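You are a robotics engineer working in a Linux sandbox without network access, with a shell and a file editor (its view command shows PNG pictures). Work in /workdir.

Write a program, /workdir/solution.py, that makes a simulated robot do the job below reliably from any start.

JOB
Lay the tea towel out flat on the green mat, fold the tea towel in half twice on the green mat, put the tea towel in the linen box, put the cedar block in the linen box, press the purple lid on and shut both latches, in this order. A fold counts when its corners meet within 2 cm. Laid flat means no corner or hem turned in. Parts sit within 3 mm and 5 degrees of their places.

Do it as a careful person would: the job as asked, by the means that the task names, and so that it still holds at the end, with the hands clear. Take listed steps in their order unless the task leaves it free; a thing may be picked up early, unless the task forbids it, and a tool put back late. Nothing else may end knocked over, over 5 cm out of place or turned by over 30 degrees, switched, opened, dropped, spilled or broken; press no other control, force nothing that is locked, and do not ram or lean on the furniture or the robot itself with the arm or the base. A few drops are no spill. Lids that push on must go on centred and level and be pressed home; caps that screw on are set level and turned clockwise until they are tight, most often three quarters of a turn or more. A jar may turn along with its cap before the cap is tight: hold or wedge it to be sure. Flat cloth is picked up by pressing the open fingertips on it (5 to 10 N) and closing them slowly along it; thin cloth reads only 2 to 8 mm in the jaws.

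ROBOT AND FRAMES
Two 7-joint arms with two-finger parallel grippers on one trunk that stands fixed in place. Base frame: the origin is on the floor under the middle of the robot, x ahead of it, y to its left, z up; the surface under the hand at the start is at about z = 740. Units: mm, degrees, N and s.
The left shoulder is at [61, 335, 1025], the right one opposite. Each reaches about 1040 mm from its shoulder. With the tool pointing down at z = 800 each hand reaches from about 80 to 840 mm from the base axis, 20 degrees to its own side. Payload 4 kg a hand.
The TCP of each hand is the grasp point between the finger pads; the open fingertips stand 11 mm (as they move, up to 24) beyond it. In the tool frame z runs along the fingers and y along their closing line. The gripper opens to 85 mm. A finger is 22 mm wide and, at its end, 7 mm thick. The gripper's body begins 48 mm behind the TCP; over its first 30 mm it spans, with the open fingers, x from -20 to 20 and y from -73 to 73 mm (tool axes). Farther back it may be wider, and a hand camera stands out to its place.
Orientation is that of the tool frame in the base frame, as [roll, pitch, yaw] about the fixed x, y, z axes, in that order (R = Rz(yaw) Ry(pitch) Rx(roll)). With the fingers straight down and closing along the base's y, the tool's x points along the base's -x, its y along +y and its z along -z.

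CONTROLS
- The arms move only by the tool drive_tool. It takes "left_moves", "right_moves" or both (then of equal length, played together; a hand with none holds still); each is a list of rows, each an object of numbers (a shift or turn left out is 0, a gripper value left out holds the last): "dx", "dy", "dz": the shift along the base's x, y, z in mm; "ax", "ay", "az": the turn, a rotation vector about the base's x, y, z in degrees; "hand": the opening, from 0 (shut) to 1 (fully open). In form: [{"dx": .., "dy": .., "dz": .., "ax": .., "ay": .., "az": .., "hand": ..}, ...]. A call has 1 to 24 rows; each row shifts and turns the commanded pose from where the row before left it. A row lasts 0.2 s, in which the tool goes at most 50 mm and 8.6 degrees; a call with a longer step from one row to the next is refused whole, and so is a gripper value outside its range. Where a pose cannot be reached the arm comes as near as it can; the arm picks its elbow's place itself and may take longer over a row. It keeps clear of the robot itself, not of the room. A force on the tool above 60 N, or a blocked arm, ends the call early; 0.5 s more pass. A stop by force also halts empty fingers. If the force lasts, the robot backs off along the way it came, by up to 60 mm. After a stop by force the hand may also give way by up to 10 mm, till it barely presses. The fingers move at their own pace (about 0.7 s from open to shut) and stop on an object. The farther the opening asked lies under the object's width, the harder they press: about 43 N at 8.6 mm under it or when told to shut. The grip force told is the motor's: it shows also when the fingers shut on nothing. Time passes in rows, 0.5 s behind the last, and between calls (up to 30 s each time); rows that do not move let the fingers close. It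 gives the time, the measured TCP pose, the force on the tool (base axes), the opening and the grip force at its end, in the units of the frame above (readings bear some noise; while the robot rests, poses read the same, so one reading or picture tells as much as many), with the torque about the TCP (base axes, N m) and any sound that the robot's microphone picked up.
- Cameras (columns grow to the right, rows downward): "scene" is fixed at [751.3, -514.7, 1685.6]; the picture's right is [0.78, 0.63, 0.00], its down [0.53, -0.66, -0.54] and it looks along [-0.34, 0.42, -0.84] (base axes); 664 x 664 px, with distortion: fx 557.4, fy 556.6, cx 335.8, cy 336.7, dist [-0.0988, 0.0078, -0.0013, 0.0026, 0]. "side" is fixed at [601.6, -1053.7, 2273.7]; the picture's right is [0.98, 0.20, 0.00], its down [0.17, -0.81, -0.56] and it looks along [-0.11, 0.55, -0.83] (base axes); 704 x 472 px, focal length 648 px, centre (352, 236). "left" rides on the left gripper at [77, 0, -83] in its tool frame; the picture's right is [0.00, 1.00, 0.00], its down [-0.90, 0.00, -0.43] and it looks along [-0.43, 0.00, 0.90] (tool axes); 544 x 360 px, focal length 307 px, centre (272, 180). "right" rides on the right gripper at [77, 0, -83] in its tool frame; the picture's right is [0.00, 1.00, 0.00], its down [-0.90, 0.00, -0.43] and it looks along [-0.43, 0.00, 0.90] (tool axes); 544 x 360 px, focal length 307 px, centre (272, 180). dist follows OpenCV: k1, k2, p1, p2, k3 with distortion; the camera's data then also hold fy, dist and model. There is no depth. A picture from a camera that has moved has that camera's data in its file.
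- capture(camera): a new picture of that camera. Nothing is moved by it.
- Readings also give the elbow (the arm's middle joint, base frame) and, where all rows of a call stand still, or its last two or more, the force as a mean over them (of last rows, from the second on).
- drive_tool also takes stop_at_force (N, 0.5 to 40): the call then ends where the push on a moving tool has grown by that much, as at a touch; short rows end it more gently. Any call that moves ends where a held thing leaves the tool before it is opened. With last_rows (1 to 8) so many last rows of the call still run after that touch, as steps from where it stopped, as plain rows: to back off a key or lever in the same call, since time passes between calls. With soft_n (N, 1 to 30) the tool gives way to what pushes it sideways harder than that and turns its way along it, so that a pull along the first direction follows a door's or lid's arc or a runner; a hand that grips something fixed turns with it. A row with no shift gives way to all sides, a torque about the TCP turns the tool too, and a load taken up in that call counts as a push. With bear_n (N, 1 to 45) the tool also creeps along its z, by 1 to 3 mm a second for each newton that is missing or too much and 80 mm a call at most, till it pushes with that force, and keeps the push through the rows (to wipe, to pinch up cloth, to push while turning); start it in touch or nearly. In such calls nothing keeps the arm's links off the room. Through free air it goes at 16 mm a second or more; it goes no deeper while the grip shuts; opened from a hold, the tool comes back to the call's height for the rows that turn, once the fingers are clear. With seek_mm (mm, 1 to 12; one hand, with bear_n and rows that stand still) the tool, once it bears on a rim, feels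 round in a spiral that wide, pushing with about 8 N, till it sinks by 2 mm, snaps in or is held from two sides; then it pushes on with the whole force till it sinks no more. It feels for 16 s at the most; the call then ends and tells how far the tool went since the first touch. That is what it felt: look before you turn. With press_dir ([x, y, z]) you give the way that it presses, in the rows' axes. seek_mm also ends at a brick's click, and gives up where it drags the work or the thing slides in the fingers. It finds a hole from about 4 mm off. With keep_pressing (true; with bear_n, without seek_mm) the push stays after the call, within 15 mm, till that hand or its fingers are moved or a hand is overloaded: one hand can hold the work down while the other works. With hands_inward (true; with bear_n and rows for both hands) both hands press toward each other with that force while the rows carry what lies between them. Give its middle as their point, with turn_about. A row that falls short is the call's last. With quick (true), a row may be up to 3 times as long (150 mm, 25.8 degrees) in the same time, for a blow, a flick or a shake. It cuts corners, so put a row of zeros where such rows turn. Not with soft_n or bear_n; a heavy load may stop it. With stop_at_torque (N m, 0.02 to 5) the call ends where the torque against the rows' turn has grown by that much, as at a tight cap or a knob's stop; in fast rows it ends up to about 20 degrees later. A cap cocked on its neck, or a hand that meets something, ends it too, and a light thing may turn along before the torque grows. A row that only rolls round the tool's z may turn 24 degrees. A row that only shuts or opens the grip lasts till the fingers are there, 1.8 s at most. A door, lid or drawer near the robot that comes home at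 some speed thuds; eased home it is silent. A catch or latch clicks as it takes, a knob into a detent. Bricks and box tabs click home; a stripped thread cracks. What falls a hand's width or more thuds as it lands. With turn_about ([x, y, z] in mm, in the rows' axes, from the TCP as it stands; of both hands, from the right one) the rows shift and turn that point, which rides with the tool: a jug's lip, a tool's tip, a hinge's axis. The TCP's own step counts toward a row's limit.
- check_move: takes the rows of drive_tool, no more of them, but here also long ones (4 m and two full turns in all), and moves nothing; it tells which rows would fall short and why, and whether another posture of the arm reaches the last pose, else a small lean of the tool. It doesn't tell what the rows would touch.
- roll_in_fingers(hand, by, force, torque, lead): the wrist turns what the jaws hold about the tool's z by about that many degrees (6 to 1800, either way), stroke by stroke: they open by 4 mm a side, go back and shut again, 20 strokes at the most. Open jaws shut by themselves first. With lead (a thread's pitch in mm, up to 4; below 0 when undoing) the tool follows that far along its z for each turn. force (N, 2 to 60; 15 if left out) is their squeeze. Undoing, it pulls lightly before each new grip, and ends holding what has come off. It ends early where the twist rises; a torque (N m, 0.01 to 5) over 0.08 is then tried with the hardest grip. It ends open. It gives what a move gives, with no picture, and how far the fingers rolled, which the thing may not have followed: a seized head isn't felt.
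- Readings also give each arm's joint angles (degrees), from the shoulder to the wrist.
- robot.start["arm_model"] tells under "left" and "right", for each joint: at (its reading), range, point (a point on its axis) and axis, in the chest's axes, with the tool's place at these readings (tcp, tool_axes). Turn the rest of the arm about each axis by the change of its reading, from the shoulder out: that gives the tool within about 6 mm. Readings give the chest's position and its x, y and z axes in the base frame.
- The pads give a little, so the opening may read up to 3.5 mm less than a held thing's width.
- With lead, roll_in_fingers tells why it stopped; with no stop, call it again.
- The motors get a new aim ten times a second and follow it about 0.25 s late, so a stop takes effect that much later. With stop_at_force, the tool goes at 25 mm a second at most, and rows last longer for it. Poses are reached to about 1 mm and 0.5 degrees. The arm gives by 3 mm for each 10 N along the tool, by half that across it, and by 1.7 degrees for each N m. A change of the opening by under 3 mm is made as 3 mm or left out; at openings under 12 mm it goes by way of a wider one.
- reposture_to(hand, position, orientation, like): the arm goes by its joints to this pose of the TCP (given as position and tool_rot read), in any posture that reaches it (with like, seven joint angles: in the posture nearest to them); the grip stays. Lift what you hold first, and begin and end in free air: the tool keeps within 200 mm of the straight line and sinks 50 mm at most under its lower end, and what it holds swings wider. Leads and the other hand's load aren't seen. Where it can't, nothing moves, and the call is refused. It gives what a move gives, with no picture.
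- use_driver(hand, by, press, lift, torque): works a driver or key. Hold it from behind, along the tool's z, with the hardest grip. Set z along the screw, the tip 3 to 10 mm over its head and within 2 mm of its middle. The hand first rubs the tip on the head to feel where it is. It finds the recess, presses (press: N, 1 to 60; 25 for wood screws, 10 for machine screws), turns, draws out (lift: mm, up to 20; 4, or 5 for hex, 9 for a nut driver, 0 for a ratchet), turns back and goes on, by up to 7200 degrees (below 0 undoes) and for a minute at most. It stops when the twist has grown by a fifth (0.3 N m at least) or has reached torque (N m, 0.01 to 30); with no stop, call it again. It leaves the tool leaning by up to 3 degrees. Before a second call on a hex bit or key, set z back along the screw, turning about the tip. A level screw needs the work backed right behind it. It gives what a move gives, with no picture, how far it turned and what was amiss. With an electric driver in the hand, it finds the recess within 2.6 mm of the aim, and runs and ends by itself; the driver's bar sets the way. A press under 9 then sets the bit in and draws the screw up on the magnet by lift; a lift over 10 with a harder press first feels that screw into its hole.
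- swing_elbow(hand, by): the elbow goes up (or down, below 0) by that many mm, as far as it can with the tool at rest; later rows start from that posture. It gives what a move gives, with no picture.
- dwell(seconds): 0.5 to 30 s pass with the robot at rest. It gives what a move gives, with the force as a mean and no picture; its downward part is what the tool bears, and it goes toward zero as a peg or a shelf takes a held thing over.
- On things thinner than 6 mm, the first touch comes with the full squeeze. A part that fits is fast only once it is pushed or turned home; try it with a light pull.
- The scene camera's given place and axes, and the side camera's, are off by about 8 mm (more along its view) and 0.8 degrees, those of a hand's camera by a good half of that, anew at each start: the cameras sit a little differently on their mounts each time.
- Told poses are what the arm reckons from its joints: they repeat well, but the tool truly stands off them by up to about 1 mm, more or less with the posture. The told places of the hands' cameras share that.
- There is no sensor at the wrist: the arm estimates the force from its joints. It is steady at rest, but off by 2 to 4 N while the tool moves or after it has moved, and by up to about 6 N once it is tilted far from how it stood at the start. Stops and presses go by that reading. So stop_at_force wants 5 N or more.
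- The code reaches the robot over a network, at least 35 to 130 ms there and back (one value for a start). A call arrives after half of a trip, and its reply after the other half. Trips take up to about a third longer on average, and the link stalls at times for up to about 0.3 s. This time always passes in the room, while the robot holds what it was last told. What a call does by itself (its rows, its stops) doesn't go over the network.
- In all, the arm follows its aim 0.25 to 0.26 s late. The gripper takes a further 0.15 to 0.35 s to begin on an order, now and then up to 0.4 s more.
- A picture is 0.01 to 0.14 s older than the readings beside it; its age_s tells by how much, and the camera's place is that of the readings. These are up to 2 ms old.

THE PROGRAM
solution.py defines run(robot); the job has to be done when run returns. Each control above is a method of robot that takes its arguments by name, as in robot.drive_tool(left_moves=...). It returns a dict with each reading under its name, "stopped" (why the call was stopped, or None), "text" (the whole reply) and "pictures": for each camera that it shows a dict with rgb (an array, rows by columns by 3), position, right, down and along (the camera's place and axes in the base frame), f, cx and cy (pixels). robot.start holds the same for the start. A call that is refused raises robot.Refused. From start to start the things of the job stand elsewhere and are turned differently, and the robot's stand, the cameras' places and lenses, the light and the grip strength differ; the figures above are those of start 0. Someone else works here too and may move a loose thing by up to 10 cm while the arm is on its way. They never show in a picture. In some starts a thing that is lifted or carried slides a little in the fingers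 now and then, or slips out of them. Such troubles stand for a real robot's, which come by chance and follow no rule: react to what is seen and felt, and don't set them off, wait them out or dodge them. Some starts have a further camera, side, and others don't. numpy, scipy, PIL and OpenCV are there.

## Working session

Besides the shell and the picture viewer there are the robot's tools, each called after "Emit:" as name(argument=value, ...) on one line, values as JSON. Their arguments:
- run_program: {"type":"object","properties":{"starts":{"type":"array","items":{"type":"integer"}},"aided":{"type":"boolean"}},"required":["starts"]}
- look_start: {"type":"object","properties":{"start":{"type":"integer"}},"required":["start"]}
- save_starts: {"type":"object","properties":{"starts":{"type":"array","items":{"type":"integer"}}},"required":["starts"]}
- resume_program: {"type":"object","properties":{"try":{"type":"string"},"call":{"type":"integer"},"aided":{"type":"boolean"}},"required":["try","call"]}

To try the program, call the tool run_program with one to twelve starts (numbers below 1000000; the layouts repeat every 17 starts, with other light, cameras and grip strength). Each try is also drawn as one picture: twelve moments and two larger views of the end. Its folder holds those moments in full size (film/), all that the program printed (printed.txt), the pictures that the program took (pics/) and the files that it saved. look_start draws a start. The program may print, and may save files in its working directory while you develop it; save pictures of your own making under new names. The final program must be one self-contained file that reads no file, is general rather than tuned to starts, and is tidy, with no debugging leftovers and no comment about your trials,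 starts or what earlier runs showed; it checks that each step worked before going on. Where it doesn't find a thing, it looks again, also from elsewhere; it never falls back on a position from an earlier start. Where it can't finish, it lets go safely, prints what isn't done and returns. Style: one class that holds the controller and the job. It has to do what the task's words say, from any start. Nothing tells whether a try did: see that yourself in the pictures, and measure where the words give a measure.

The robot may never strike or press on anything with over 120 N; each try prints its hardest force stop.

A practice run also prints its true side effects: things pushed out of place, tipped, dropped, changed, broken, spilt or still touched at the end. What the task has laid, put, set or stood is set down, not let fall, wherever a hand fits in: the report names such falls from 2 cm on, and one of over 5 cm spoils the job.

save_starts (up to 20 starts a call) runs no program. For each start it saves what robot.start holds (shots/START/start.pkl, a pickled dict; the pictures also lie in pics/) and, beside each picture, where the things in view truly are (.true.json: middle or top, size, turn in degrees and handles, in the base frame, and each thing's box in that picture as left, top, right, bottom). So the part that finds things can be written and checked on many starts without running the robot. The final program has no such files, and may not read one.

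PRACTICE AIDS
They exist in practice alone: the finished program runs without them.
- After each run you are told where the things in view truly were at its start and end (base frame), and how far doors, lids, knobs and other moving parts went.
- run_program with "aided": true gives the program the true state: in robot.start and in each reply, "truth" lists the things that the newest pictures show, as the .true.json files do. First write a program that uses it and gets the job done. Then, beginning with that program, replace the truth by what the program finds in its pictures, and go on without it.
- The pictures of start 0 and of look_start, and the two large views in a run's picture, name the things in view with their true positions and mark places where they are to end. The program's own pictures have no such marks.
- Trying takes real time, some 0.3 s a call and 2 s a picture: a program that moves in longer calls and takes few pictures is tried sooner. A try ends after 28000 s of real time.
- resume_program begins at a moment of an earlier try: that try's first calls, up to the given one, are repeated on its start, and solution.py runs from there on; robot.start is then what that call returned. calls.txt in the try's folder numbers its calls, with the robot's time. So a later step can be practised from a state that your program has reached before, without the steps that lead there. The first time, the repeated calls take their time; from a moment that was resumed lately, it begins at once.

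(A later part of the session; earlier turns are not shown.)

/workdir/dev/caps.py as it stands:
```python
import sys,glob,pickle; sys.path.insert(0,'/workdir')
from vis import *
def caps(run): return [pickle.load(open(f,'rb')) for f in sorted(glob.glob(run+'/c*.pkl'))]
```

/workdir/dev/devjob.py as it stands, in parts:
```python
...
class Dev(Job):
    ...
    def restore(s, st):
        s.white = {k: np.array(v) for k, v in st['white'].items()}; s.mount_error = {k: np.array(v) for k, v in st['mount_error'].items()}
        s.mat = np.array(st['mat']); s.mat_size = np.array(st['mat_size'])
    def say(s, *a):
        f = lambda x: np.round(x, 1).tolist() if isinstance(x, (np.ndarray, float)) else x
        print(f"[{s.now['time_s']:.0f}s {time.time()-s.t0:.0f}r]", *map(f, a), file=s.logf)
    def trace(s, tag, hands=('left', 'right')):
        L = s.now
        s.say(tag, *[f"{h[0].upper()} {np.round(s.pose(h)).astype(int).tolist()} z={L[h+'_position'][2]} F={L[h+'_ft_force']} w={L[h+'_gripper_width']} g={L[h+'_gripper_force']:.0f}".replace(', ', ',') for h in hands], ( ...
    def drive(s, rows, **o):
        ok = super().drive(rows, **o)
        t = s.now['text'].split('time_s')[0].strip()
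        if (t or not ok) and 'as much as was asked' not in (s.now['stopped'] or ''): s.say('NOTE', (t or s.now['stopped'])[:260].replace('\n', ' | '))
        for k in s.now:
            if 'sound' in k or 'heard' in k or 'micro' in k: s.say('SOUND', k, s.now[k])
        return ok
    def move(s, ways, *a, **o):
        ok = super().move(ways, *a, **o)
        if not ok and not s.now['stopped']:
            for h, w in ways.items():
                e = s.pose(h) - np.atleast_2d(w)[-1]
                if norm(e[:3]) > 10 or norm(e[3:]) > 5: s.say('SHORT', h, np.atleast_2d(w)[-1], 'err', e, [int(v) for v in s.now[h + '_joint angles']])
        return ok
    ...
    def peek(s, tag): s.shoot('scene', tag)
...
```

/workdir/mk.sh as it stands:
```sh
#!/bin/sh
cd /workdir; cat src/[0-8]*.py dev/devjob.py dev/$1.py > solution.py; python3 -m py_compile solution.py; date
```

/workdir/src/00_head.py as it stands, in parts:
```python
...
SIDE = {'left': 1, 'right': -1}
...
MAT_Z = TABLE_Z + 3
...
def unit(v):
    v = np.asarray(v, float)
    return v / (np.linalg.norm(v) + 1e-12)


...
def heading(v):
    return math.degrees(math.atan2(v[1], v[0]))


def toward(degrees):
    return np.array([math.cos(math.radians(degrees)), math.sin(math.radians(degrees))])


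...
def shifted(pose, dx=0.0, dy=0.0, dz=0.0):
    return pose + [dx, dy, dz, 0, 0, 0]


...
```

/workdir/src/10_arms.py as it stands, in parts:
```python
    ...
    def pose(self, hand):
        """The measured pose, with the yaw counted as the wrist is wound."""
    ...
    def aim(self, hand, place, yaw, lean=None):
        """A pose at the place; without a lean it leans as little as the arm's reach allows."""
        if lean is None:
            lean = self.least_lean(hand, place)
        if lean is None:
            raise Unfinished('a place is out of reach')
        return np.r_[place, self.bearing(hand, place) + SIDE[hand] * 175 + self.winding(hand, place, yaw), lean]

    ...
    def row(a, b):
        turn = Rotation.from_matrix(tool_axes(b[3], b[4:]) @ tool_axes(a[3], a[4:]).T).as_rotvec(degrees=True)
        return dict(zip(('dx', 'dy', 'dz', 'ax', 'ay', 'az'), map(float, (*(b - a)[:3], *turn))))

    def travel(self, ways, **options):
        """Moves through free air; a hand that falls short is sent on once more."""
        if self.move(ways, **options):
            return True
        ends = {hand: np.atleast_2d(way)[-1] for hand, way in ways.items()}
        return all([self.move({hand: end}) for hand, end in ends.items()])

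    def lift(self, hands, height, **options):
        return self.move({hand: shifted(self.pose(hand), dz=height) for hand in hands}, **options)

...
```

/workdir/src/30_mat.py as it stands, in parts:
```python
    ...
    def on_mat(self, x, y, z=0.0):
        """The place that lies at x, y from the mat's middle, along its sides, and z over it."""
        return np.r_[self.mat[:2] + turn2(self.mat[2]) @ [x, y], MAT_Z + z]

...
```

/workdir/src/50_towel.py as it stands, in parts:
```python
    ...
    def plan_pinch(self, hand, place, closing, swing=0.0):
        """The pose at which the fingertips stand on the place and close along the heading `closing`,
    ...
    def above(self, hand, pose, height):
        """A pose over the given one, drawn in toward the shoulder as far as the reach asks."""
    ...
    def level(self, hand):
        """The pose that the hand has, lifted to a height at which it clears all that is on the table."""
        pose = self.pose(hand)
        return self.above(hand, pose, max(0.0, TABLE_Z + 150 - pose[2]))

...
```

```bash
cd /workdir && cat src/50_towel.py dev/devjob.py dev/lib8.py
```

```text
    # ---------------------------------------------------------------- handling cloth

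    def plan_pinch(self, hand, place, closing, swing=0.0):
        """The pose at which the fingertips stand on the place and close along the heading `closing`,
        with room in the wrist to turn on by `swing`. It leans only across that line, so both fingers touch."""
        best = None
        for slant in (0, 15, -15, 30, -30, 45, -45):
            for yaw in (closing + slant + 90, closing + slant - 90):
                winding = self.winding(hand, place, yaw)
                lean = self.least_lean(hand, place + [0, 0, PINCH_HEIGHT + 25], toward(yaw), 26)
                if lean is None or max(abs(winding), abs(winding + swing)) > 160:
                    continue
                cost = abs(slant) + norm(lean) + 0.05 * max(abs(winding), abs(winding + swing))
                if best is None or cost < best[0]:
                    fingers = tool_axes(yaw, lean)[:, 2]
                    edge = np.r_[unit(lean) * 6, 0.19 * norm(lean)]
                    best = cost, self.aim(hand, place - fingers * PINCH_HEIGHT + edge, yaw, lean)

    def above(self, hand, pose, height):
        """A pose over the given one, drawn in toward the shoulder as far as the reach asks."""
        over = shifted(pose, dz=height)
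        way = toward(self.bearing(hand, pose)) * (-10 if norm(pose[:2] - self.shoulder[hand][:2]) > 400 else 10)
        for _ in range(15):
            if not self.reaches(hand, over[:3], over[4:]):
                over[:2] += way
        return over

    def pinch(self, poses, width=PINCH_WIDTH, force=7):
        """Presses the open fingertips on the cloth and shuts them slowly along it."""
        self.move({hand: shifted(pose, dz=8) for hand, pose in poses.items()}, opening=width, step=25)
        rows = [{}] * 5 + [{'dx': 0.02, 'hand': float(w / 85)} for w in np.linspace(width, 0, 8)[1:]] + [{'hand': 0}]
        self.drive({hand: rows for hand in poses}, bear_n=force, press_dir=[0, 0, -1])

    def holds_cloth(self, hand):
        return self.opening(hand) > 0.7

    def smooth_out(self, hands, width=PINCH_WIDTH + 8, force=4):
        """Sets pinched cloth down and opens the fingers along it, which draws the pinch flat again."""
        self.drive({hand: [{}] * 3 for hand in hands}, bear_n=force, press_dir=[0, 0, -1])
        rows = [{'dx': 0.02, 'hand': float(w / 85)} for w in np.linspace(0, width, 7)[1:]] + [{}]
        self.drive({hand: rows for hand in hands})
        self.lift(hands, 70, step=25)

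    def span(self):
        return norm(self.pose('left')[:2] - self.pose('right')[:2])

    def draw_taut(self):
        """Moves the hands apart till the cloth between them pulls; returns the span, or None if it never does."""
        stopped_at = None
        while all(map(self.holds_cloth, SIDE)) and self.span() < LONGEST_SPAN:
            way = unit(self.pose('left')[:2] - self.pose('right')[:2]) * min(60, (LONGEST_SPAN + 4 - self.span()) / 2)
            self.move({hand: shifted(self.pose(hand), *(side * way)) for hand, side in SIDE.items()}, step=4, stop_at_force=5)
            self.trace('taut')
            if self.now['stopped']:
                if stopped_at is not None and self.span() < stopped_at + 14:
                    return self.span() if all(map(self.holds_cloth, SIDE)) else None
                stopped_at = self.span()
        return None

    def pair_poses(self, yaws, span, x, y, z):
        """Poses of both hands in a line along the mat, with their middle at x, y and the fingertips at z over it."""
        poses = {}
        for hand, side in SIDE.items():
            place = self.on_mat(x, y + side * span / 2, z + PINCH_HEIGHT)
            poses[hand] = self.aim(hand, place, yaws[hand])
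            poses[hand][3] = yaws[hand]
        return poses

    def move_pair(self, yaws, span, y, course, **options):
        stations = [self.pair_poses(yaws, span, x, y, z) for x, z in course]
        return self.move({hand: [station[hand] for station in stations] for hand in SIDE}, **options)

    def lay_by_two(self, tips, towel):
        """Takes the towel by two tips, draws it taut in the air and lays it on the mat by dragging."""
        line = tips['left']['place'] - tips['right']['place']
        poses, yaws = {}, {}
        for hand, side in SIDE.items():
            tip = tips[hand]
            slant = wrap(heading(tip['inward']) - heading(-side * line))
            swing = wrap(self.mat[2] + 90 - heading(line)) + np.clip(slant, -50, 50) - slant
            poses[hand] = self.plan_pinch(hand, self.pinch_place(tip), heading(tip['inward']), swing)
            if poses[hand] is None:
                return
            yaws[hand] = poses[hand][3] + swing
        trail = 1 if (towel['middle'] - tips['left']['place']) @ [line[1], -line[0]] > 0 else -1
        self.travel({hand: [self.level(hand), self.above(hand, pose, 130)] for hand, pose in poses.items()}, opening=PINCH_WIDTH)
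        self.pinch(poses)
        self.trace('pinched')
        self.move({hand: self.above(hand, self.pose(hand), 50) for hand in SIDE}, settle=2)
        self.trace('lifted')
        holding = [hand for hand in SIDE if self.holds_cloth(hand)]
        if len(holding) < 2:
            self.move({hand: shifted(poses[hand], dz=5) for hand in holding} or {'left': self.pose('left')})
            self.grip(SIDE, PINCH_WIDTH)
            self.move({hand: self.above(hand, self.pose(hand), 90) for hand in SIDE})
            return
        span = self.span()
        self.move({hand: [self.above(hand, self.pose(hand), 100), pose]
                   for hand, pose in self.pair_poses(yaws, min(span, 400) - 6, 30, 10, 330).items()})
        span = self.draw_taut() or self.span()
        self.say('span', span, 'trail', trail)
        self.peek('taut')
        span -= 8
        if span > 365:
            self.move_pair(yaws, span, 12, [(-180, 240), (-180, 195), (-60, 110), (80, 40), (135, 20), (140, 4)], step=35)
        elif trail > 0:
            self.move_pair(yaws, span, 0, [(230, 270), (220, 215), (90, 120), (-40, 45), (-100, 20), (-105, 4)], step=35)
        else:
            self.move_pair(yaws, span, 0, [(-185, 270), (-180, 215), (-70, 120), (60, 45), (115, 20), (120, 4)], step=35)
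        self.smooth_out(SIDE)

    def level(self, hand):
        """The pose that the hand has, lifted to a height at which it clears all that is on the table."""
        pose = self.pose(hand)
        return self.above(hand, pose, max(0.0, TABLE_Z + 150 - pose[2]))

    def pinch_place(self, tip):
        xy = tip['place'] + tip['inward'] * PINCH_DEPTH
        over_mat = np.all(np.abs(self.mat_coordinates(xy)) < self.mat_size / 2)
        return np.r_[xy, (MAT_Z if over_mat else TABLE_Z) + 2]

    def lay_by_one(self, tip):
        """Lifts the towel by one tip till it hangs free and drags it down across the mat."""
        place = self.pinch_place(tip)
        hand = 'left' if self.mat_coordinates(place)[1] > -20 else 'right'
        side, other = SIDE[hand], 'right' if hand == 'left' else 'left'
        swing = wrap(self.mat[2] - side * 55 - heading(tip['inward']))
        pose = self.plan_pinch(hand, place, heading(tip['inward']), swing)
        if pose is None:
            return
        self.travel({hand: [self.level(hand), self.above(hand, pose, 130)], other: self.rest_pose(other)}, opening=PINCH_WIDTH)
        self.pinch({hand: pose})
        self.trace('pinched')
        self.move({hand: self.above(hand, self.pose(hand), 110)}, settle=1)
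        self.trace('lifted')
        if self.holds_cloth(hand):
            course = [(230, -60, 470), (220, -70, 410), (110, -50, 330), (0, 50, 170), (-90, 150, 40), (-105, 170, 20), (-108, 173, 4)]
            way = [self.aim(hand, self.on_mat(x, side * y, z + PINCH_HEIGHT), 0) for x, y, z in course]
            for station in way:
                station[3] = pose[3] + swing
            self.move({hand: way}, step=35)
            self.smooth_out([hand])

    def look_at_mat(self):
        self.travel({'left': [self.level('left'), self.view_pose('left', self.on_mat(0, 0), 450, 180)],
                     'right': [self.level('right'), self.rest_pose('right')]}, opening=0)
        return self.see_towel(self.shoot('left'), self.mat[:2] + [30, 0], (220, 270), MAT_Z + 2)

    def spot_towel(self, pictures):
        xy = self.grid(self.mat[:2] + [150, 0], (350, 450), 2)
        votes = np.zeros(xy.shape[:2], np.float32)
        for picture in pictures:
            tone, seen = self.sample(picture, xy, TABLE_Z + 20)
            linen = cv2.blur((self.shows('linen', tone) & seen).astype(np.float32), (25, 25))
            votes += (self.shows('stripe', tone) & seen) * (linen > 0.15)
        votes = cv2.GaussianBlur(votes, (0, 0), 30)
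        return xy[np.unravel_index(votes.argmax(), votes.shape)] if votes.max() > 0.01 else None

    def look_at_heap(self, place):
        hand = 'left' if place[1] > self.mat[1] - 30 else 'right'
        other = 'right' if hand == 'left' else 'left'
        for height, tilt in ((300, 0), (300, -10), (260, -15)):
            pose = self.view_pose(hand, np.r_[place, TABLE_Z], height, self.bearing(hand, place) * 0.5 + 180, tilt)
            if self.reaches(hand, pose[:3], pose[4:]):
                break
        self.travel({hand: [self.level(hand), pose], other: [self.level(other), self.rest_pose(other)]}, opening=0)
        return self.see_towel(self.shoot(hand), place, (200, 230), TABLE_Z + 2)

    def choose_pair(self, towel):
        best = None
        for left in towel['tips']:
            for right in towel['tips']:
                line = left['place'] - right['place']
                if norm(line) < 225 or abs(wrap(heading(line) - 90)) > 55:
                    continue
                score = left['score'] * right['score'] * np.interp(norm(line), (225, 300, 355, 385, 410), (0.6, 0.7, 1, 1, 0.65))
                if best is None or score > best[0]:
                    best = score, dict(left=left, right=right)
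        return best[1] if best and best[0] > 0.25 else None


import time, pickle
class Dev(Job):
    def __init__(s, robot):
        s.logf = open('log.txt', 'w', buffering=1); s.t0 = time.time(); s.n = 0; s.truth = {}
        for t in robot.start.get('truth') or []: s.truth[t['name'] + ('_top' if 'top' in t else '')] = t
        if 'arm_model' not in robot.start:
            robot.start['arm_model'] = {h: {'point': [0, [61, 335 * k, 0]]} for h, k in SIDE.items()}
        super().__init__(robot)
    def restore(s, st):
        s.white = {k: np.array(v) for k, v in st['white'].items()}; s.mount_error = {k: np.array(v) for k, v in st['mount_error'].items()}
        s.mat = np.array(st['mat']); s.mat_size = np.array(st['mat_size'])
    def say(s, *a):
        f = lambda x: np.round(x, 1).tolist() if isinstance(x, (np.ndarray, float)) else x
        print(f"[{s.now['time_s']:.0f}s {time.time()-s.t0:.0f}r]", *map(f, a), file=s.logf)
    def trace(s, tag, hands=('left', 'right')):
        L = s.now
        s.say(tag, *[f"{h[0].upper()} {np.round(s.pose(h)).astype(int).tolist()} z={L[h+'_position'][2]} F={L[h+'_ft_force']} w={L[h+'_gripper_width']} g={L[h+'_gripper_force']:.0f}".replace(', ', ',') for h in hands], (L['stopped'] or '')[8:40])
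    def drive(s, rows, **o):
        ok = super().drive(rows, **o)
        t = s.now['text'].split('time_s')[0].strip()
        if (t or not ok) and 'as much as was asked' not in (s.now['stopped'] or ''): s.say('NOTE', (t or s.now['stopped'])[:260].replace('\n', ' | '))
        for k in s.now:
            if 'sound' in k or 'heard' in k or 'micro' in k: s.say('SOUND', k, s.now[k])
        return ok
    def move(s, ways, *a, **o):
        ok = super().move(ways, *a, **o)
        if not ok and not s.now['stopped']:
            for h, w in ways.items():
                e = s.pose(h) - np.atleast_2d(w)[-1]
                if norm(e[:3]) > 10 or norm(e[3:]) > 5: s.say('SHORT', h, np.atleast_2d(w)[-1], 'err', e, [int(v) for v in s.now[h + '_joint angles']])
        return ok
    def shoot(s, cam, tag=''):
        rep = s.robot.capture(camera=cam); p = rep['pictures'][cam]
        for t in rep.get('truth') or []: s.truth[t['name'] + ('_top' if 'top' in t else '')] = t
        s.n += 1
        tag = tag or sys._getframe(1).f_code.co_name
        t = [t for t in rep.get('truth') or [] if t['name'] == 'tea towel']
        s.say('cap', s.n, cam, tag, *([str(np.array(t[0]['own_corners'], int).tolist()).replace(' ', ''), t[0]['lies_open'], t[0]['top_z']] if t and tag != 'calibrate' else []))
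        q = s.develop(cam, p)
        pickle.dump(dict(p, truth=rep.get('truth'), tag=tag, cam=cam, last={k: v for k, v in s.now.items() if k not in ('pictures', 'text', 'truth')},
                         white=s.white, mount_error=s.mount_error, mat=s.mat, mat_size=s.mat_size, box=getattr(s, 'box', None)), open(f'c{s.n:03d}.pkl', 'wb'))
        return q
    def peek(s, tag): s.shoot('scene', tag)
import sys
ST={'white': {'scene': [0.035999998450279236, 0.03500000014901161, 4.626999855041504], 'right': [0.004999999888241291, 0.02800000086426735, 5.103000164031982], 'left': [0.020999999716877937, 0.023000000044703484, 4.918000221252441], 'side': [-0.0860000029206276, 0.03799999877810478, 4.585000038146973]}, 'mount_error': {'left': [4.967, 3.402, -4.354, 0.185, -0.129, -0.054], 'right': [3.332, -0.45, 2.471, -0.346, 0.607, 0.267]}, 'mat': [440.76, 30.33, -0.13], 'mat_size': [317.4, 449.46]}
def pinch(s, poses, width, force=7, pace=5):
    s.move({hand: shifted(pose, dz=8) for hand, pose in poses.items()}, opening=width, step=25)
    rows = [{}] * 5 + [{'dx': 0.02, 'hand': float(w / 85)} for w in np.arange(width - pace, 12, -pace)] + [{'hand': 0}, {}, {}, {}]
    s.drive({hand: rows for hand in poses}, bear_n=force, press_dir=[0, 0, -1])
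    s.trace('pinched')
def C(s): return np.array(s.truth['tea towel']['own_corners'])[:, :2]
def taut(s, force=4):
    way = unit(s.pose('left')[:2] - s.pose('right')[:2]) * 40
    s.move({hand: shifted(s.pose(hand), *(side * way)) for hand, side in SIDE.items()}, step=4, stop_at_force=force)
    s.trace('taut')
def pinch(s, poses, width, force=7, pace=6):
    s.move({hand: shifted(pose, dz=6) for hand, pose in poses.items()}, opening=width, step=25)
    rows = [{}] * 4 + [{'dx': 0.4 * (-1) ** k, 'hand': float(w / 85)} for k, w in enumerate(np.arange(width - pace, 12, -pace))] + [{'hand': 0}, {}]
    t = s.now['time_s']
    s.drive({hand: rows for hand in poses}, bear_n=force, press_dir=[0, 0, -1])
    s.trace('pinched %.1f' % (s.now['time_s'] - t))
def pinch(s, poses, width, force=7):
    s.move({hand: shifted(pose, dz=6) for hand, pose in poses.items()}, opening=width, step=25)
    rows = [{}] * 4 + [{'dx': 0.4 * (-1) ** k, 'hand': float(w / 85)} for k, w in enumerate(np.linspace(width, 0, 4)[1:])] + [{}]
    t = s.now['time_s']
    s.drive({hand: rows for hand in poses}, bear_n=force, press_dir=[0, 0, -1])
    s.trace('pinched %.1f' % (s.now['time_s'] - t))
def stroke(s, jobs, width=0, force=4):
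    poses = {h: s.plan_pinch(h, np.r_[a, 744], heading(b - a) + 90 * (width > 0)) for h, (a, b) in jobs.items()}
    s.travel({h: [s.above(h, s.pose(h), max(0, 830 - s.pose(h)[2])), s.above(h, p, 60), shifted(p, dz=8)] for h, p in poses.items()}, opening=width)
    n = int(max(norm(b - a) for a, b in jobs.values()) / 8) + 1
    t = s.now['time_s']
    s.drive({h: [{}] * 4 + [{'dx': float((b - a)[0] / n), 'dy': float((b - a)[1] / n)}] * n for h, (a, b) in jobs.items()}, bear_n=force, press_dir=[0, 0, -1])
    s.trace('stroked %.1f' % (s.now['time_s'] - t))
    s.lift(jobs, 60, step=30)
def pairat(s, yaws, head, span, x, y, z):
    out = {}
    for h, side in SIDE.items():
        q = np.array([x, y]) + side * span / 2 * toward(head)
        out[h] = s.aim(h, s.on_mat(*q, z + 24), yaws[h]); out[h][3] = yaws[h]
    return out
def course(s, yaws, head, span, pts, **o):
    st = [pairat(s, yaws, head, span, *p) for p in pts]
    return s.move({h: [q[h] for q in st] for h in SIDE}, **o)
def sweep_pose(s, h, edge, inward, width, z=MAT_Z, tilt=5, gap=4):
    xy = edge + inward * (width / 2 - gap)
    p = s.plan_pinch(h, np.r_[xy, z + 2], heading(inward))
    p[4:] += inward * tilt; p[:2] -= inward * 22 * math.sin(math.radians(tilt))
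    return p
def sweep(s, poses, inward, width, force=7, share=1.0):
    s.move({hand: shifted(pose, dz=6) for hand, pose in poses.items()}, opening=width, step=25)
    t = s.now['time_s']
    s.drive({hand: [{}] * 2 for hand in poses}, bear_n=force, press_dir=[0, 0, -1]); s.trace('down %.1f' % (s.now['time_s'] - t)); t = s.now['time_s']
    ws = list(np.arange(width - 6, 12, -6)) + [0, 0]
    s.drive({h: [{'dx': float(3 * share * inward[h][0]), 'dy': float(3 * share * inward[h][1]), 'hand': float(w / 85)} for w in ws] + [{}] for h in poses}, bear_n=force, press_dir=[0, 0, -1])
    s.trace('pinched %.1f' % (s.now['time_s'] - t))
def press(s, hands, force=7):
    t = s.now['time_s']
    s.drive({h: [{}] * 7 for h in hands}, bear_n=force, press_dir=[0, 0, -1]); s.trace('down %.1f' % (s.now['time_s'] - t))
def ext(w): return np.interp(w, (0, 20, 36, 44, 60, 85), (24.1, 23.9, 22.8, 21.8, 19, 11))
def pinch(s, poses, width, force=7):
    s.move({hand: shifted(pose, dz=6) for hand, pose in poses.items()}, opening=width, step=25)
    press(s, poses, force); t = s.now['time_s']
    ws = [width] + list(np.arange(width - 6, 12, -6)) + [0]
    rows = [{'dx': 0.3 * (-1) ** k, 'dz': float(ext(b) - ext(a)), 'hand': float(b / 85)} for k, (a, b) in enumerate(zip(ws, ws[1:]))] + [{}] * 3
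    s.drive({hand: rows for hand in poses})
    s.trace('pinched %.1f' % (s.now['time_s'] - t))
def sweep(s, h, edge, inward, width, step=2.5, force=8, gap=4, share=1.0):
    tilt = lambda w: math.degrees(math.asin(step / (max(w, 14) + 7)))
    base = s.plan_pinch(h, np.r_[edge + inward * (width / 2 - gap), MAT_Z + 2], heading(inward))
    def at(w):
        p = base.copy(); p[4:] += inward * tilt(w)
        p[:2] += inward * ((width - w) / 2 * share - 22 * math.sin(math.radians(tilt(w))))
        p[2] = MAT_Z + ext(w) + step / 2
        return p
    s.travel({h: [s.level(h), s.above(h, at(width), 100), shifted(at(width), dz=6)]}, opening=width)
    press(s, [h], force); t = s.now['time_s']
    ws = [width] + list(np.arange(width - 8, 12, -8)) + [0]
    s.drive({h: [dict(s.row(at(a), at(b)), hand=float(b / 85)) for a, b in zip(ws, ws[1:])] + [{}] * 3})
    s.trace('swept %.1f' % (s.now['time_s'] - t), [h])
```

```bash
cd /workdir && cat dev/e13.py dev/e18.py; cat dev/sh.py dev/off.py; cat runs/013_start2/log.txt | cut -c1-220
```

```text
ST={'white': {'scene': [0.035999998450279236, 0.03500000014901161, 4.626999855041504], 'right': [0.004999999888241291, 0.02800000086426735, 5.103000164031982], 'left': [0.020999999716877937, 0.023000000044703484, 4.918000221252441], 'side': [-0.0860000029206276, 0.03799999877810478, 4.585000038146973]}, 'mount_error': {'left': [4.967, 3.402, -4.354, 0.185, -0.129, -0.054], 'right': [3.332, -0.45, 2.471, -0.346, 0.607, 0.267]}, 'mat': [440.76, 30.33, -0.13], 'mat_size': [317.4, 449.46]}
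def pinch(s, poses, width, force=7, pace=5):
    s.move({hand: shifted(pose, dz=8) for hand, pose in poses.items()}, opening=width, step=25)
    rows = [{}] * 5 + [{'dx': 0.02, 'hand': float(w / 85)} for w in np.arange(width - pace, 12, -pace)] + [{'hand': 0}, {}, {}, {}]
    s.drive({hand: rows for hand in poses}, bear_n=force, press_dir=[0, 0, -1])
    s.trace('pinched')
def C(s): return np.array(s.truth['tea towel']['own_corners'])[:, :2]
def taut(s, force=4):
    way = unit(s.pose('left')[:2] - s.pose('right')[:2]) * 40
    s.move({hand: shifted(s.pose(hand), *(side * way)) for hand, side in SIDE.items()}, step=4, stop_at_force=force)
    s.trace('taut')
def pinch(s, poses, width, force=7, pace=6):
    s.move({hand: shifted(pose, dz=6) for hand, pose in poses.items()}, opening=width, step=25)
    rows = [{}] * 4 + [{'dx': 0.4 * (-1) ** k, 'hand': float(w / 85)} for k, w in enumerate(np.arange(width - pace, 12, -pace))] + [{'hand': 0}, {}]
    t = s.now['time_s']
    s.drive({hand: rows for hand in poses}, bear_n=force, press_dir=[0, 0, -1])
    s.trace('pinched %.1f' % (s.now['time_s'] - t))
def pinch(s, poses, width, force=7):
    s.move({hand: shifted(pose, dz=6) for hand, pose in poses.items()}, opening=width, step=25)
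    rows = [{}] * 4 + [{'dx': 0.4 * (-1) ** k, 'hand': float(w / 85)} for k, w in enumerate(np.linspace(width, 0, 4)[1:])] + [{}]
    t = s.now['time_s']
    s.drive({hand: rows for hand in poses}, bear_n=force, press_dir=[0, 0, -1])
    s.trace('pinched %.1f' % (s.now['time_s'] - t))
def stroke(s, jobs, width=0, force=4):
    poses = {h: s.plan_pinch(h, np.r_[a, 744], heading(b - a) + 90 * (width > 0)) for h, (a, b) in jobs.items()}
    s.travel({h: [s.above(h, s.pose(h), max(0, 830 - s.pose(h)[2])), s.above(h, p, 60), shifted(p, dz=8)] for h, p in poses.items()}, opening=width)
    n = int(max(norm(b - a) for a, b in jobs.values()) / 8) + 1
    t = s.now['time_s']
    s.drive({h: [{}] * 4 + [{'dx': float((b - a)[0] / n), 'dy': float((b - a)[1] / n)}] * n for h, (a, b) in jobs.items()}, bear_n=force, press_dir=[0, 0, -1])
    s.trace('stroked %.1f' % (s.now['time_s'] - t))
    s.lift(jobs, 60, step=30)
def pairat(s, yaws, head, span, x, y, z):
    out = {}
    for h, side in SIDE.items():
        q = np.array([x, y]) + side * span / 2 * toward(head)
        out[h] = s.aim(h, s.on_mat(*q, z + 24), yaws[h]); out[h][3] = yaws[h]
    return out
def course(s, yaws, head, span, pts, **o):
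    st = [pairat(s, yaws, head, span, *p) for p in pts]
    return s.move({h: [q[h] for q in st] for h in SIDE}, **o)
def run(robot):
    s = Dev(robot); s.restore(ST)
    try:
        I = np.array([[314, 237], [321, -150], [598, -150], [590, 243.]]); c = np.array([[0, 0], [0, 0], [593, -150], [579, 210.]])
        D = np.array([[1, -1], [1, 1], [-1, 1], [-1, -1]]) / 2 ** .5
        stroke(s, {h: (c[k] + D[k] * 11, I[k] + D[k] * 9) for h, k in (('left', 3), ('right', 2))}, 0, 5)
        s.look_at_mat(); c = C(s); poses = {}; yaws = {}
        for h, a, b, o in (('left', 3, 2, 0), ('right', 0, 1, 3)):
            e1 = unit(c[b] - c[a]); e2 = np.array([e1[1], -e1[0]]); e2 *= np.sign(e2 @ (c[o] - c[a]))
            poses[h] = s.plan_pinch(h, np.r_[(c[a] + c[b]) / 2 + e2 * 13, 745], heading(e1)); yaws[h] = poses[h][3]
        s.say(poses['left'], poses['right'])
        s.travel({'left': [s.level('left'), s.above('left', poses['left'], 130)]}, opening=44)
        s.travel({'right': [s.level('right'), s.above('right', poses['right'], 130)]}, opening=44)
        pinch(s, poses, 44)
        course(s, yaws, 0, s.span(), [(0, 30, 190), (0, 95, 215)], step=30)
        taut(s); span = s.span() - 4; s.peek('drape')
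        course(s, yaws, 0, span, [(0, 45, 180), (0, -30, 115), (0, -110, 40), (0, -140, 8)], step=25)
        s.grip(SIDE, 20)
        s.move({h: [shifted(s.pose(h), 0, -6, 10), shifted(s.pose(h), 0, -15, 60)] for h in SIDE}, step=15)
        s.travel({'right': [s.level('right'), s.rest_pose('right')]})
        s.look_at_mat(); c = C(s)
        x = c[:, 0].mean()
        poses = {'left': s.plan_pinch('left', np.r_[x, c[:, 1].mean() - 13, 745], 90), 'right': s.plan_pinch('right', np.r_[x, 30 - 158 + 13, 745], 90)}
        yaws = {h: p[3] for h, p in poses.items()}; y = (poses['left'][1] + poses['right'][1]) / 2 - 30
        s.travel({h: [s.level(h), s.above(h, p, 130)] for h, p in poses.items()}, opening=46)
        pinch(s, poses, 46); s.shoot('left'); s.shoot('right')
        course(s, yaws, 90, s.span(), [(-20, y, 140), (-80, y, 160)], step=30)
        taut(s); span = s.span() - 4; s.peek('drape')
        course(s, yaws, 90, span, [(-40, y, 125), (15, y, 72), (60, y, 30), (80, y, 10)], step=25)
        s.grip(SIDE, 24)
        s.move({h: [shifted(s.pose(h), 6, 0, 10), shifted(s.pose(h), 15, 0, 60)] for h in SIDE}, step=15)
        s.look_at_mat()
    except Exception:
        import traceback; s.say(traceback.format_exc())
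ST={'white': {'scene': [0.035999998450279236, 0.03500000014901161, 4.626999855041504], 'right': [0.004999999888241291, 0.02800000086426735, 5.103000164031982], 'left': [0.020999999716877937, 0.023000000044703484, 4.918000221252441], 'side': [-0.0860000029206276, 0.03799999877810478, 4.585000038146973]}, 'mount_error': {'left': [4.967, 3.402, -4.354, 0.185, -0.129, -0.054], 'right': [3.332, -0.45, 2.471, -0.346, 0.607, 0.267]}, 'mat': [440.76, 30.33, -0.13], 'mat_size': [317.4, 449.46]}
def pinch(s, poses, width, force=7, pace=5):
    s.move({hand: shifted(pose, dz=8) for hand, pose in poses.items()}, opening=width, step=25)
    rows = [{}] * 5 + [{'dx': 0.02, 'hand': float(w / 85)} for w in np.arange(width - pace, 12, -pace)] + [{'hand': 0}, {}, {}, {}]
    s.drive({hand: rows for hand in poses}, bear_n=force, press_dir=[0, 0, -1])
    s.trace('pinched')
def C(s): return np.array(s.truth['tea towel']['own_corners'])[:, :2]
def taut(s, force=4):
    way = unit(s.pose('left')[:2] - s.pose('right')[:2]) * 40
    s.move({hand: shifted(s.pose(hand), *(side * way)) for hand, side in SIDE.items()}, step=4, stop_at_force=force)
    s.trace('taut')
def pinch(s, poses, width, force=7, pace=6):
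    s.move({hand: shifted(pose, dz=6) for hand, pose in poses.items()}, opening=width, step=25)
    rows = [{}] * 4 + [{'dx': 0.4 * (-1) ** k, 'hand': float(w / 85)} for k, w in enumerate(np.arange(width - pace, 12, -pace))] + [{'hand': 0}, {}]
    t = s.now['time_s']
    s.drive({hand: rows for hand in poses}, bear_n=force, press_dir=[0, 0, -1])
    s.trace('pinched %.1f' % (s.now['time_s'] - t))
def pinch(s, poses, width, force=7):
    s.move({hand: shifted(pose, dz=6) for hand, pose in poses.items()}, opening=width, step=25)
    rows = [{}] * 4 + [{'dx': 0.4 * (-1) ** k, 'hand': float(w / 85)} for k, w in enumerate(np.linspace(width, 0, 4)[1:])] + [{}]
    t = s.now['time_s']
    s.drive({hand: rows for hand in poses}, bear_n=force, press_dir=[0, 0, -1])
    s.trace('pinched %.1f' % (s.now['time_s'] - t))
def stroke(s, jobs, width=0, force=4):
    poses = {h: s.plan_pinch(h, np.r_[a, 744], heading(b - a) + 90 * (width > 0)) for h, (a, b) in jobs.items()}
    s.travel({h: [s.above(h, s.pose(h), max(0, 830 - s.pose(h)[2])), s.above(h, p, 60), shifted(p, dz=8)] for h, p in poses.items()}, opening=width)
    n = int(max(norm(b - a) for a, b in jobs.values()) / 8) + 1
    t = s.now['time_s']
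    s.drive({h: [{}] * 4 + [{'dx': float((b - a)[0] / n), 'dy': float((b - a)[1] / n)}] * n for h, (a, b) in jobs.items()}, bear_n=force, press_dir=[0, 0, -1])
    s.trace('stroked %.1f' % (s.now['time_s'] - t))
    s.lift(jobs, 60, step=30)
def pairat(s, yaws, head, span, x, y, z):
    out = {}
    for h, side in SIDE.items():
        q = np.array([x, y]) + side * span / 2 * toward(head)
        out[h] = s.aim(h, s.on_mat(*q, z + 24), yaws[h]); out[h][3] = yaws[h]
    return out
def course(s, yaws, head, span, pts, **o):
    st = [pairat(s, yaws, head, span, *p) for p in pts]
    return s.move({h: [q[h] for q in st] for h in SIDE}, **o)
def sweep_pose(s, h, edge, inward, width, z=MAT_Z, tilt=5, gap=4):
    xy = edge + inward * (width / 2 - gap)
    p = s.plan_pinch(h, np.r_[xy, z + 2], heading(inward))
    p[4:] += inward * tilt; p[:2] -= inward * 22 * math.sin(math.radians(tilt))
    return p
def sweep(s, poses, inward, width, force=7, share=1.0):
    s.move({hand: shifted(pose, dz=6) for hand, pose in poses.items()}, opening=width, step=25)
    t = s.now['time_s']
    s.drive({hand: [{}] * 2 for hand in poses}, bear_n=force, press_dir=[0, 0, -1]); s.trace('down %.1f' % (s.now['time_s'] - t)); t = s.now['time_s']
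    ws = list(np.arange(width - 6, 12, -6)) + [0, 0]
    s.drive({h: [{'dx': float(3 * share * inward[h][0]), 'dy': float(3 * share * inward[h][1]), 'hand': float(w / 85)} for w in ws] + [{}] for h in poses}, bear_n=force, press_dir=[0, 0, -1])
    s.trace('pinched %.1f' % (s.now['time_s'] - t))
def press(s, hands, force=7):
    t = s.now['time_s']
    s.drive({h: [{}] * 7 for h in hands}, bear_n=force, press_dir=[0, 0, -1]); s.trace('down %.1f' % (s.now['time_s'] - t))
def ext(w): return np.interp(w, (0, 20, 36, 44, 60, 85), (24.1, 23.9, 22.8, 21.8, 19, 11))
def pinch(s, poses, width, force=7):
    s.move({hand: shifted(pose, dz=6) for hand, pose in poses.items()}, opening=width, step=25)
    press(s, poses, force); t = s.now['time_s']
    ws = [width] + list(np.arange(width - 6, 12, -6)) + [0]
    rows = [{'dx': 0.3 * (-1) ** k, 'dz': float(ext(b) - ext(a)), 'hand': float(b / 85)} for k, (a, b) in enumerate(zip(ws, ws[1:]))] + [{}] * 3
    s.drive({hand: rows for hand in poses})
    s.trace('pinched %.1f' % (s.now['time_s'] - t))
def sweep(s, h, edge, inward, width, step=2.5, force=8, gap=4, share=1.0):
    tilt = lambda w: math.degrees(math.asin(step / (max(w, 14) + 7)))
    base = s.plan_pinch(h, np.r_[edge + inward * (width / 2 - gap), MAT_Z + 2], heading(inward))
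    def at(w):
        p = base.copy(); p[4:] += inward * tilt(w)
        p[:2] += inward * ((width - w) / 2 * share - 22 * math.sin(math.radians(tilt(w))))
        p[2] = MAT_Z + ext(w) + step / 2
        return p
    s.travel({h: [s.level(h), s.above(h, at(width), 100), shifted(at(width), dz=6)]}, opening=width)
    press(s, [h], force); t = s.now['time_s']
    ws = [width] + list(np.arange(width - 8, 12, -8)) + [0]
    s.drive({h: [dict(s.row(at(a), at(b)), hand=float(b / 85)) for a, b in zip(ws, ws[1:])] + [{}] * 3})
    s.trace('swept %.1f' % (s.now['time_s'] - t), [h])
def run(robot):
    s = Dev(robot); s.restore(ST)
    try:
        x = 437
        R = s.aim('right', [x, -128 + 13, 768], -270, (0, 0))
        sweep(s, 'left', np.array([x, 70.]), np.array([0, -1.]), 44)
        s.travel({'right': [s.level('right'), shifted(R, dz=100)]}, opening=44)
        pinch(s, {'right': R}, 44); s.shoot('left'); s.shoot('right')
        yaws = {h: s.pose(h)[3] for h in SIDE}; y = (s.pose('left')[1] + s.pose('right')[1]) / 2 - 30 + 30
        course(s, yaws, 90, s.span(), [(-10, y - 20, 60), (-20, y, 140), (-80, y, 160)], step=30)
        taut(s); span = s.span() - 4; s.peek('drape')
        course(s, yaws, 90, span, [(-40, y, 125), (15, y, 72), (60, y, 30), (80, y, 10)], step=25)
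        s.grip(SIDE, 24)
        s.move({h: [shifted(s.pose(h), 6, 0, 10), shifted(s.pose(h), 15, 0, 60)] for h in SIDE}, step=15)
        s.look_at_mat()
        c = C(s); m = np.array(s.truth['tea towel']['corners'])[:, :2]
        edge = m[np.argsort(m[:, 1])[:2]].mean(0); s.say(edge)
        s.travel({'left': s.rest_pose('left')})
        sweep(s, 'right', edge, np.array([0, 1.]), 46, step=3.5, gap=6); s.shoot('right')
        p = s.pose('right'); p[4:] = 0; yaw = p[3] + (90 if p[3] < -120 else -90)
        s.say(p, yaw)
        s.move({'right': [shifted(p, 0, 20, 100), shifted(p, 0, 60, 290)]}, step=30); s.peek('up')
        d = -1 if abs(wrap(yaw - p[3] + 90)) < 10 else 1   # way of the lay along x: away from the body side
        B = np.array([474, -332.]); u = toward(-6) * d
        way = [np.r_[B + u * a, 744 + 24 + z, yaw - 6, u * l] for a, z, l in ((-140, 285, 0), (-135, 240, 0), (-80, 190, 0), (0, 115, 10), (60, 45, 22), (80, 8, 25))]
        s.move({'right': way[:2]}, step=30); s.peek('over')
        s.move({'right': way[2:]}, step=20); s.peek('in'); s.trace('in')
        s.grip(['right'], 26)
        s.move({'right': shifted(s.pose('right'), *(-u * 30), 110)}, step=20)
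        s.travel({'right': s.view_pose('right', np.r_[B, 744], 330, -180)}, opening=0); s.shoot('right')
    except Exception:
        import traceback; s.say(traceback.format_exc())
import sys; sys.path.insert(0,'/workdir/dev')
from off import *
# usage: sh.py RUN tags|cams|all size ncols [numbers]   (square crops round the mat; look_at_* shown from above)
run,cam=sys.argv[1],sys.argv[2].split(','); size=int(sys.argv[3]); n=int(sys.argv[4]); only=[int(v) for v in sys.argv[5].split(',')] if len(sys.argv)>5 else None
ims=[]
for r in sorted(glob.glob(f'runs/{run}*'),key=lambda r:int(r.split('start')[1])):
    s=int(r.split('start')[1]); j=job(s); row=[]
    for i,c in enumerate(caps(r)):
        if only and i+1 not in only: continue
        if c['tag']!='calibrate' and (c['cam'] in cam or c['tag'] in cam or 'all' in cam):
            p=dev(j,c); H=size*3//4
            if c['tag'].startswith('look_at') and j.mat is not None:
                mid=j.mat[:2]+[15,0] if c['tag']!='look_at_heap' else j.on_plane(p,[[272,140]],740)[0]
                xy=j.grid(mid,(195,260)); im=draw(j,p,None,745,tr(c,'tea towel'),xy) if 0 else None
                uv=j.project(p,np.dstack([xy,np.full(xy.shape[:2],745)])).reshape(xy.shape).astype(np.float32)
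                im=cv2.remap(p['rgb'],uv,None,cv2.INTER_LINEAR)[::-1,::-1]
            elif c['cam'] in ('scene','side'):
                u,v=project(c,[[j.mat[0],j.mat[1],830]])[0].astype(int); a=np.pad(c['rgb'],((200,200),(200,200),(0,0)))
                im=a[v+200-120:v+200+120,u+200-160:u+200+160]
            else: im=c['rgb'][:,32:512]
            im=cv2.resize(im,(size,H),interpolation=cv2.INTER_AREA if im.shape[1]>size else cv2.INTER_CUBIC)
            im=np.clip(im*(170/np.percentile(im,90)),0,255).astype(np.uint8)
            cv2.putText(im,f"{s}:{i+1} {c['tag']}",(3,14),0,.45,(255,255,0),1); row.append(im)
    if row: ims+=row+([row[0]*0]*(-len(row)%n) if len(row)>1 else [])
save('v/a.png',sheet(ims,n))
import sys,glob,pickle,types; sys.path.insert(0,'/workdir'); sys.path.insert(0,'/workdir/dev')
from vis import *
from caps import caps
src=''.join(open(f).read() for f in sorted(glob.glob('/workdir/src/*.py')))
ns={}; exec(compile(src,'sol','exec'),ns); globals().update({k:v for k,v in ns.items() if not k.startswith('__')})
def job(start=0):
    r=types.SimpleNamespace(start=pickle.load(open(f'/workdir/shots/{start%17}/start.pkl','rb')))
    return Job(r)
def dev(j,c):
    j.now=c['last']
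    for k in ('white','mount_error','mat','mat_size'):
        if c.get(k) is not None and len(c[k]): setattr(j,k,dict(c[k]) if isinstance(c[k],dict) else c[k])
    return j.develop(c['cam'],c)
def tr(c,name,top=False):
    for t in c.get('truth') or []:
        if t['name']==name and ('top' in t)==top: return t
def draw(j,p,t,z,truth=None,xy=None,label=''):
    xy=t['xy'] if t else xy
    uv=j.project(p,np.dstack([xy,np.full(xy.shape[:2],z)])).reshape(xy.shape).astype(np.float32)
    im=cv2.remap(p['rgb'],uv,None,cv2.INTER_LINEAR)
    o=xy[0,0]
    P=lambda q:(int(round(q[1]-o[1])),int(round(q[0]-o[0])))
    if t:
        for q,h in zip(t['outline'],t['hidden']): im[P(q)[::-1]]=(255,0,255) if h else (255,140,0)
        for k in t['tips']:
            if k['score']>.15:
                cv2.line(im,P(k['place']),P(k['place']+k['inward']*20),(255,0,0),1)
                cv2.putText(im,f"{k['score']:.1f}",P(k['place']-k['inward']*14+[4,-10]),0,.4,(255,255,0),1)
    if truth:
        for i,q in enumerate(truth['own_corners']):
            cv2.circle(im,P(q),3,(0,255,255),1); cv2.putText(im,str(i),P(np.add(q[:2],[-3,3])),0,.4,(0,200,255),1)
    cv2.putText(im,label,(3,14),0,.5,(255,255,0),1)
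    return im
[235s 14r] stroked 2.4 L [585,235,769,160,0,0] z=768.7 F=[-2.2,-1.9,6.5] w=0.0 g=27 R [592,-144,769,-102,0,0] z=769.2 F=[-2.0,-0.5,4.1] w=0.0 g=27 
[240s 23r] cap 1 left look_at_mat [[314,237,748],[321,-150,747],[596,-153,744],[590,234,744]] 1.0 753.0
[240s 23r] [580.0, 40.3, 767.0, 180.9, -0.0, -0.0] [330.5, 43.7, 767.0, -179.0, -0.0, -0.0]
[262s 66r] pinched 12.7 L [581,38,769,181,0,0] z=769.1 F=[-2.0,-1.6,6.8] w=2.8 g=8 R [331,43,769,-179,0,0] z=769.4 F=[-0.6,-1.5,6.8] w=4.1 g=4 
[266s 80r] taut L [568,127,976,181,-1,0] z=976.1 F=[-3.0,0.7,0.4] w=2.8 g=8 R [311,126,979,-179,0,0] z=978.7 F=[2.2,-0.2,0.3] w=2.4 g=34 in row 3 (right hand): the force
[266s 81r] cap 2 scene drape [[295,124,773],[302,117,772],[574,120,770],[569,124,771]] 0.0 970.0
[280s 106r] cap 3 left look_at_mat [[295,71,747],[304,67,744],[578,64,744],[572,71,744]] 0.5 758.0
[289s 122r] pinched 3.4 L [438,47,770,180,0,-1] z=769.5 F=[0.7,-9.8,6.0] w=3.6 g=8 R [438,-109,769,-180,1,1] z=769.3 F=[-2.6,6.4,8.0] w=2.0 g=34 
[289s 123r] cap 4 left run [[303,77,747],[304,67,744],[578,64,744],[565,74,744]] 0.5 762.0
[289s 124r] cap 5 right run [[303,77,747],[304,67,744],[578,64,744],[565,74,744]] 0.5 762.0
[292s 139r] taut L [360,48,925,180,0,0] z=924.9 F=[-0.6,-3.5,1.3] w=2.4 g=34 R [360,-105,923,-180,0,0] z=922.9 F=[-0.5,3.7,0.6] w=2.0 g=34 in row 3 (right hand): the force
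[292s 141r] cap 6 scene drape [[328,81,808],[298,-25,744],[489,-107,744],[377,62,802]] 0.3 914.0
[302s 169r] cap 7 left look_at_mat [[390,79,749],[318,-114,744],[489,-107,744],[474,71,746]] 0.4 780.0
```

View /workdir/start0/pics/000_scene.png

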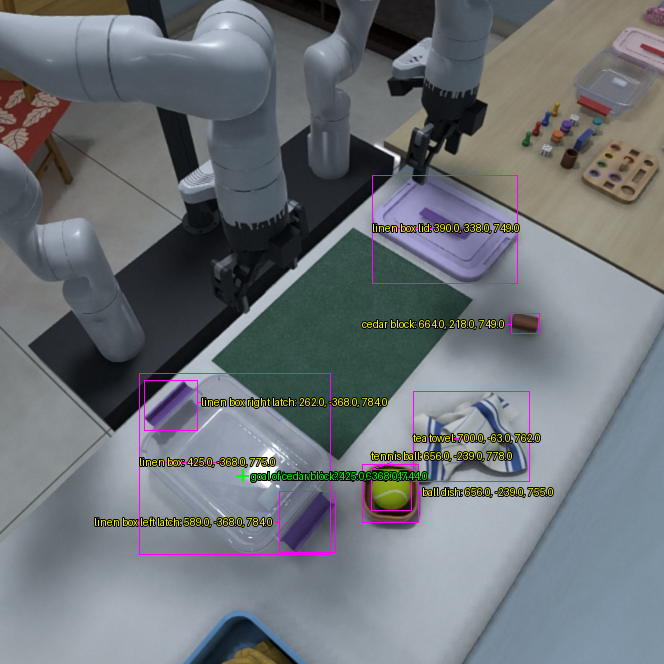

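```bash
cd /workdir && cat > dev/lib9.py <<'EOF'
ST={'white': {'scene': [0.036, 0.035, 4.627], 'right': [0.005, 0.028, 5.103], 'left': [0.021, 0.023, 4.918], 'side': [-0.086, 0.038, 4.585]}, 'mount_error': {'left': [4.967, 3.402, -4.354, 0.185, -0.129, -0.054], 'right': [3.332, -0.45, 2.471, -0.346, 0.607, 0.267]}, 'mat': [440.76, 30.33, -0.13], 'mat_size': [317.4, 449.46]}
def C(s): return np.array(s.truth['tea towel']['own_corners'])[:, :2]
def taut(s, force=4):
    way = unit(s.pose('left')[:2] - s.pose('right')[:2]) * 40
    s.move({hand: shifted(s.pose(hand), *(side * way)) for hand, side in SIDE.items()}, step=4, stop_at_force=force)
    s.trace('taut')
def pairat(s, yaws, head, span, x, y, z):
    out = {}
    for h, side in SIDE.items():
        q = np.array([x, y]) + side * span / 2 * toward(head)
        out[h] = s.aim(h, s.on_mat(*q, z + 24), yaws[h]); out[h][3] = yaws[h]
    return out
def course(s, yaws, head, span, pts, **o):
    st = [pairat(s, yaws, head, span, *p) for p in pts]
    return s.move({h: [q[h] for q in st] for h in SIDE}, **o)
def press(s, hands, force=7):
    t = s.now['time_s']
    s.drive({h: [{}] * 7 for h in hands}, bear_n=force, press_dir=[0, 0, -1]); s.trace('down %.1f' % (s.now['time_s'] - t), hands)
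def ext(w): return np.interp(w, (0, 20, 36, 44, 60, 85), (24.1, 23.9, 22.8, 21.8, 19, 11))
def pinch(s, poses, width, force=7):
    s.move({hand: shifted(pose, dz=6) for hand, pose in poses.items()}, opening=width, step=25)
    press(s, poses, force); t = s.now['time_s']
    ws = [width] + list(np.arange(width - 6, 12, -6)) + [0]
    rows = [{'dx': 0.3 * (-1) ** k, 'dz': float(ext(b) - ext(a)), 'hand': float(b / 85)} for k, (a, b) in enumerate(zip(ws, ws[1:]))] + [{}] * 3
    s.drive({hand: rows for hand in poses})
    s.trace('pinched %.1f' % (s.now['time_s'] - t), poses)
def sweep(s, h, edge, inward, width, step=2.5, force=8, gap=4, share=1.0, shove=0):
    tilt = lambda w: math.degrees(math.asin(step / (max(w, 14) + 7)))
    base = s.plan_pinch(h, np.r_[edge + inward * (width / 2 - gap - shove), MAT_Z + 2], heading(inward))
    def at(w, d=shove):
        p = base.copy(); p[4:] += inward * tilt(w)
        p[:2] += inward * (d + (width - w) / 2 * share - 22 * math.sin(math.radians(tilt(w))))
        p[2] = MAT_Z + ext(w) + step / 2
        return p
    s.travel({h: [s.level(h), s.above(h, at(width, 0), 100), shifted(at(width, 0), dz=6)]}, opening=width)
    press(s, [h], force); t = s.now['time_s']
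    ws = [width] + list(np.arange(width - 8, 12, -8)) + [0]
    pre = [s.row(at(width, 0), at(width, shove / 3))] * 3 if shove else []
    s.drive({h: pre + [dict(s.row(at(a), at(b)), hand=float(b / 85)) for a, b in zip(ws, ws[1:])] + [{}] * 3})
    s.trace('swept %.1f' % (s.now['time_s'] - t), [h])
EOF
cat dev/lib9.py - > dev/e19.py <<'EOF'
def run(robot):
    s = Dev(robot); s.restore(ST)
    try:
        P = {'left': s.aim('left', [544, 51, 767], 90, (0, 0)), 'right': s.aim('right', [333, 53, 767], -90, (0, 0))}
        s.travel({'left': [s.level('left'), shifted(P['left'], dz=100)]}, opening=44)
        s.travel({'right': [s.level('right'), shifted(P['right'], dz=100)]}, opening=44)
        pinch(s, {'left': P['left']}, 44, 16)
        pinch(s, {'right': P['right']}, 44, 28)
        s.lift(SIDE, 60, step=15, settle=2); s.trace('up'); s.peek('up')
    except Exception:
        import traceback; s.say(traceback.format_exc())
EOF
./mk.sh e19
```

```text
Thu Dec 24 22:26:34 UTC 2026
```

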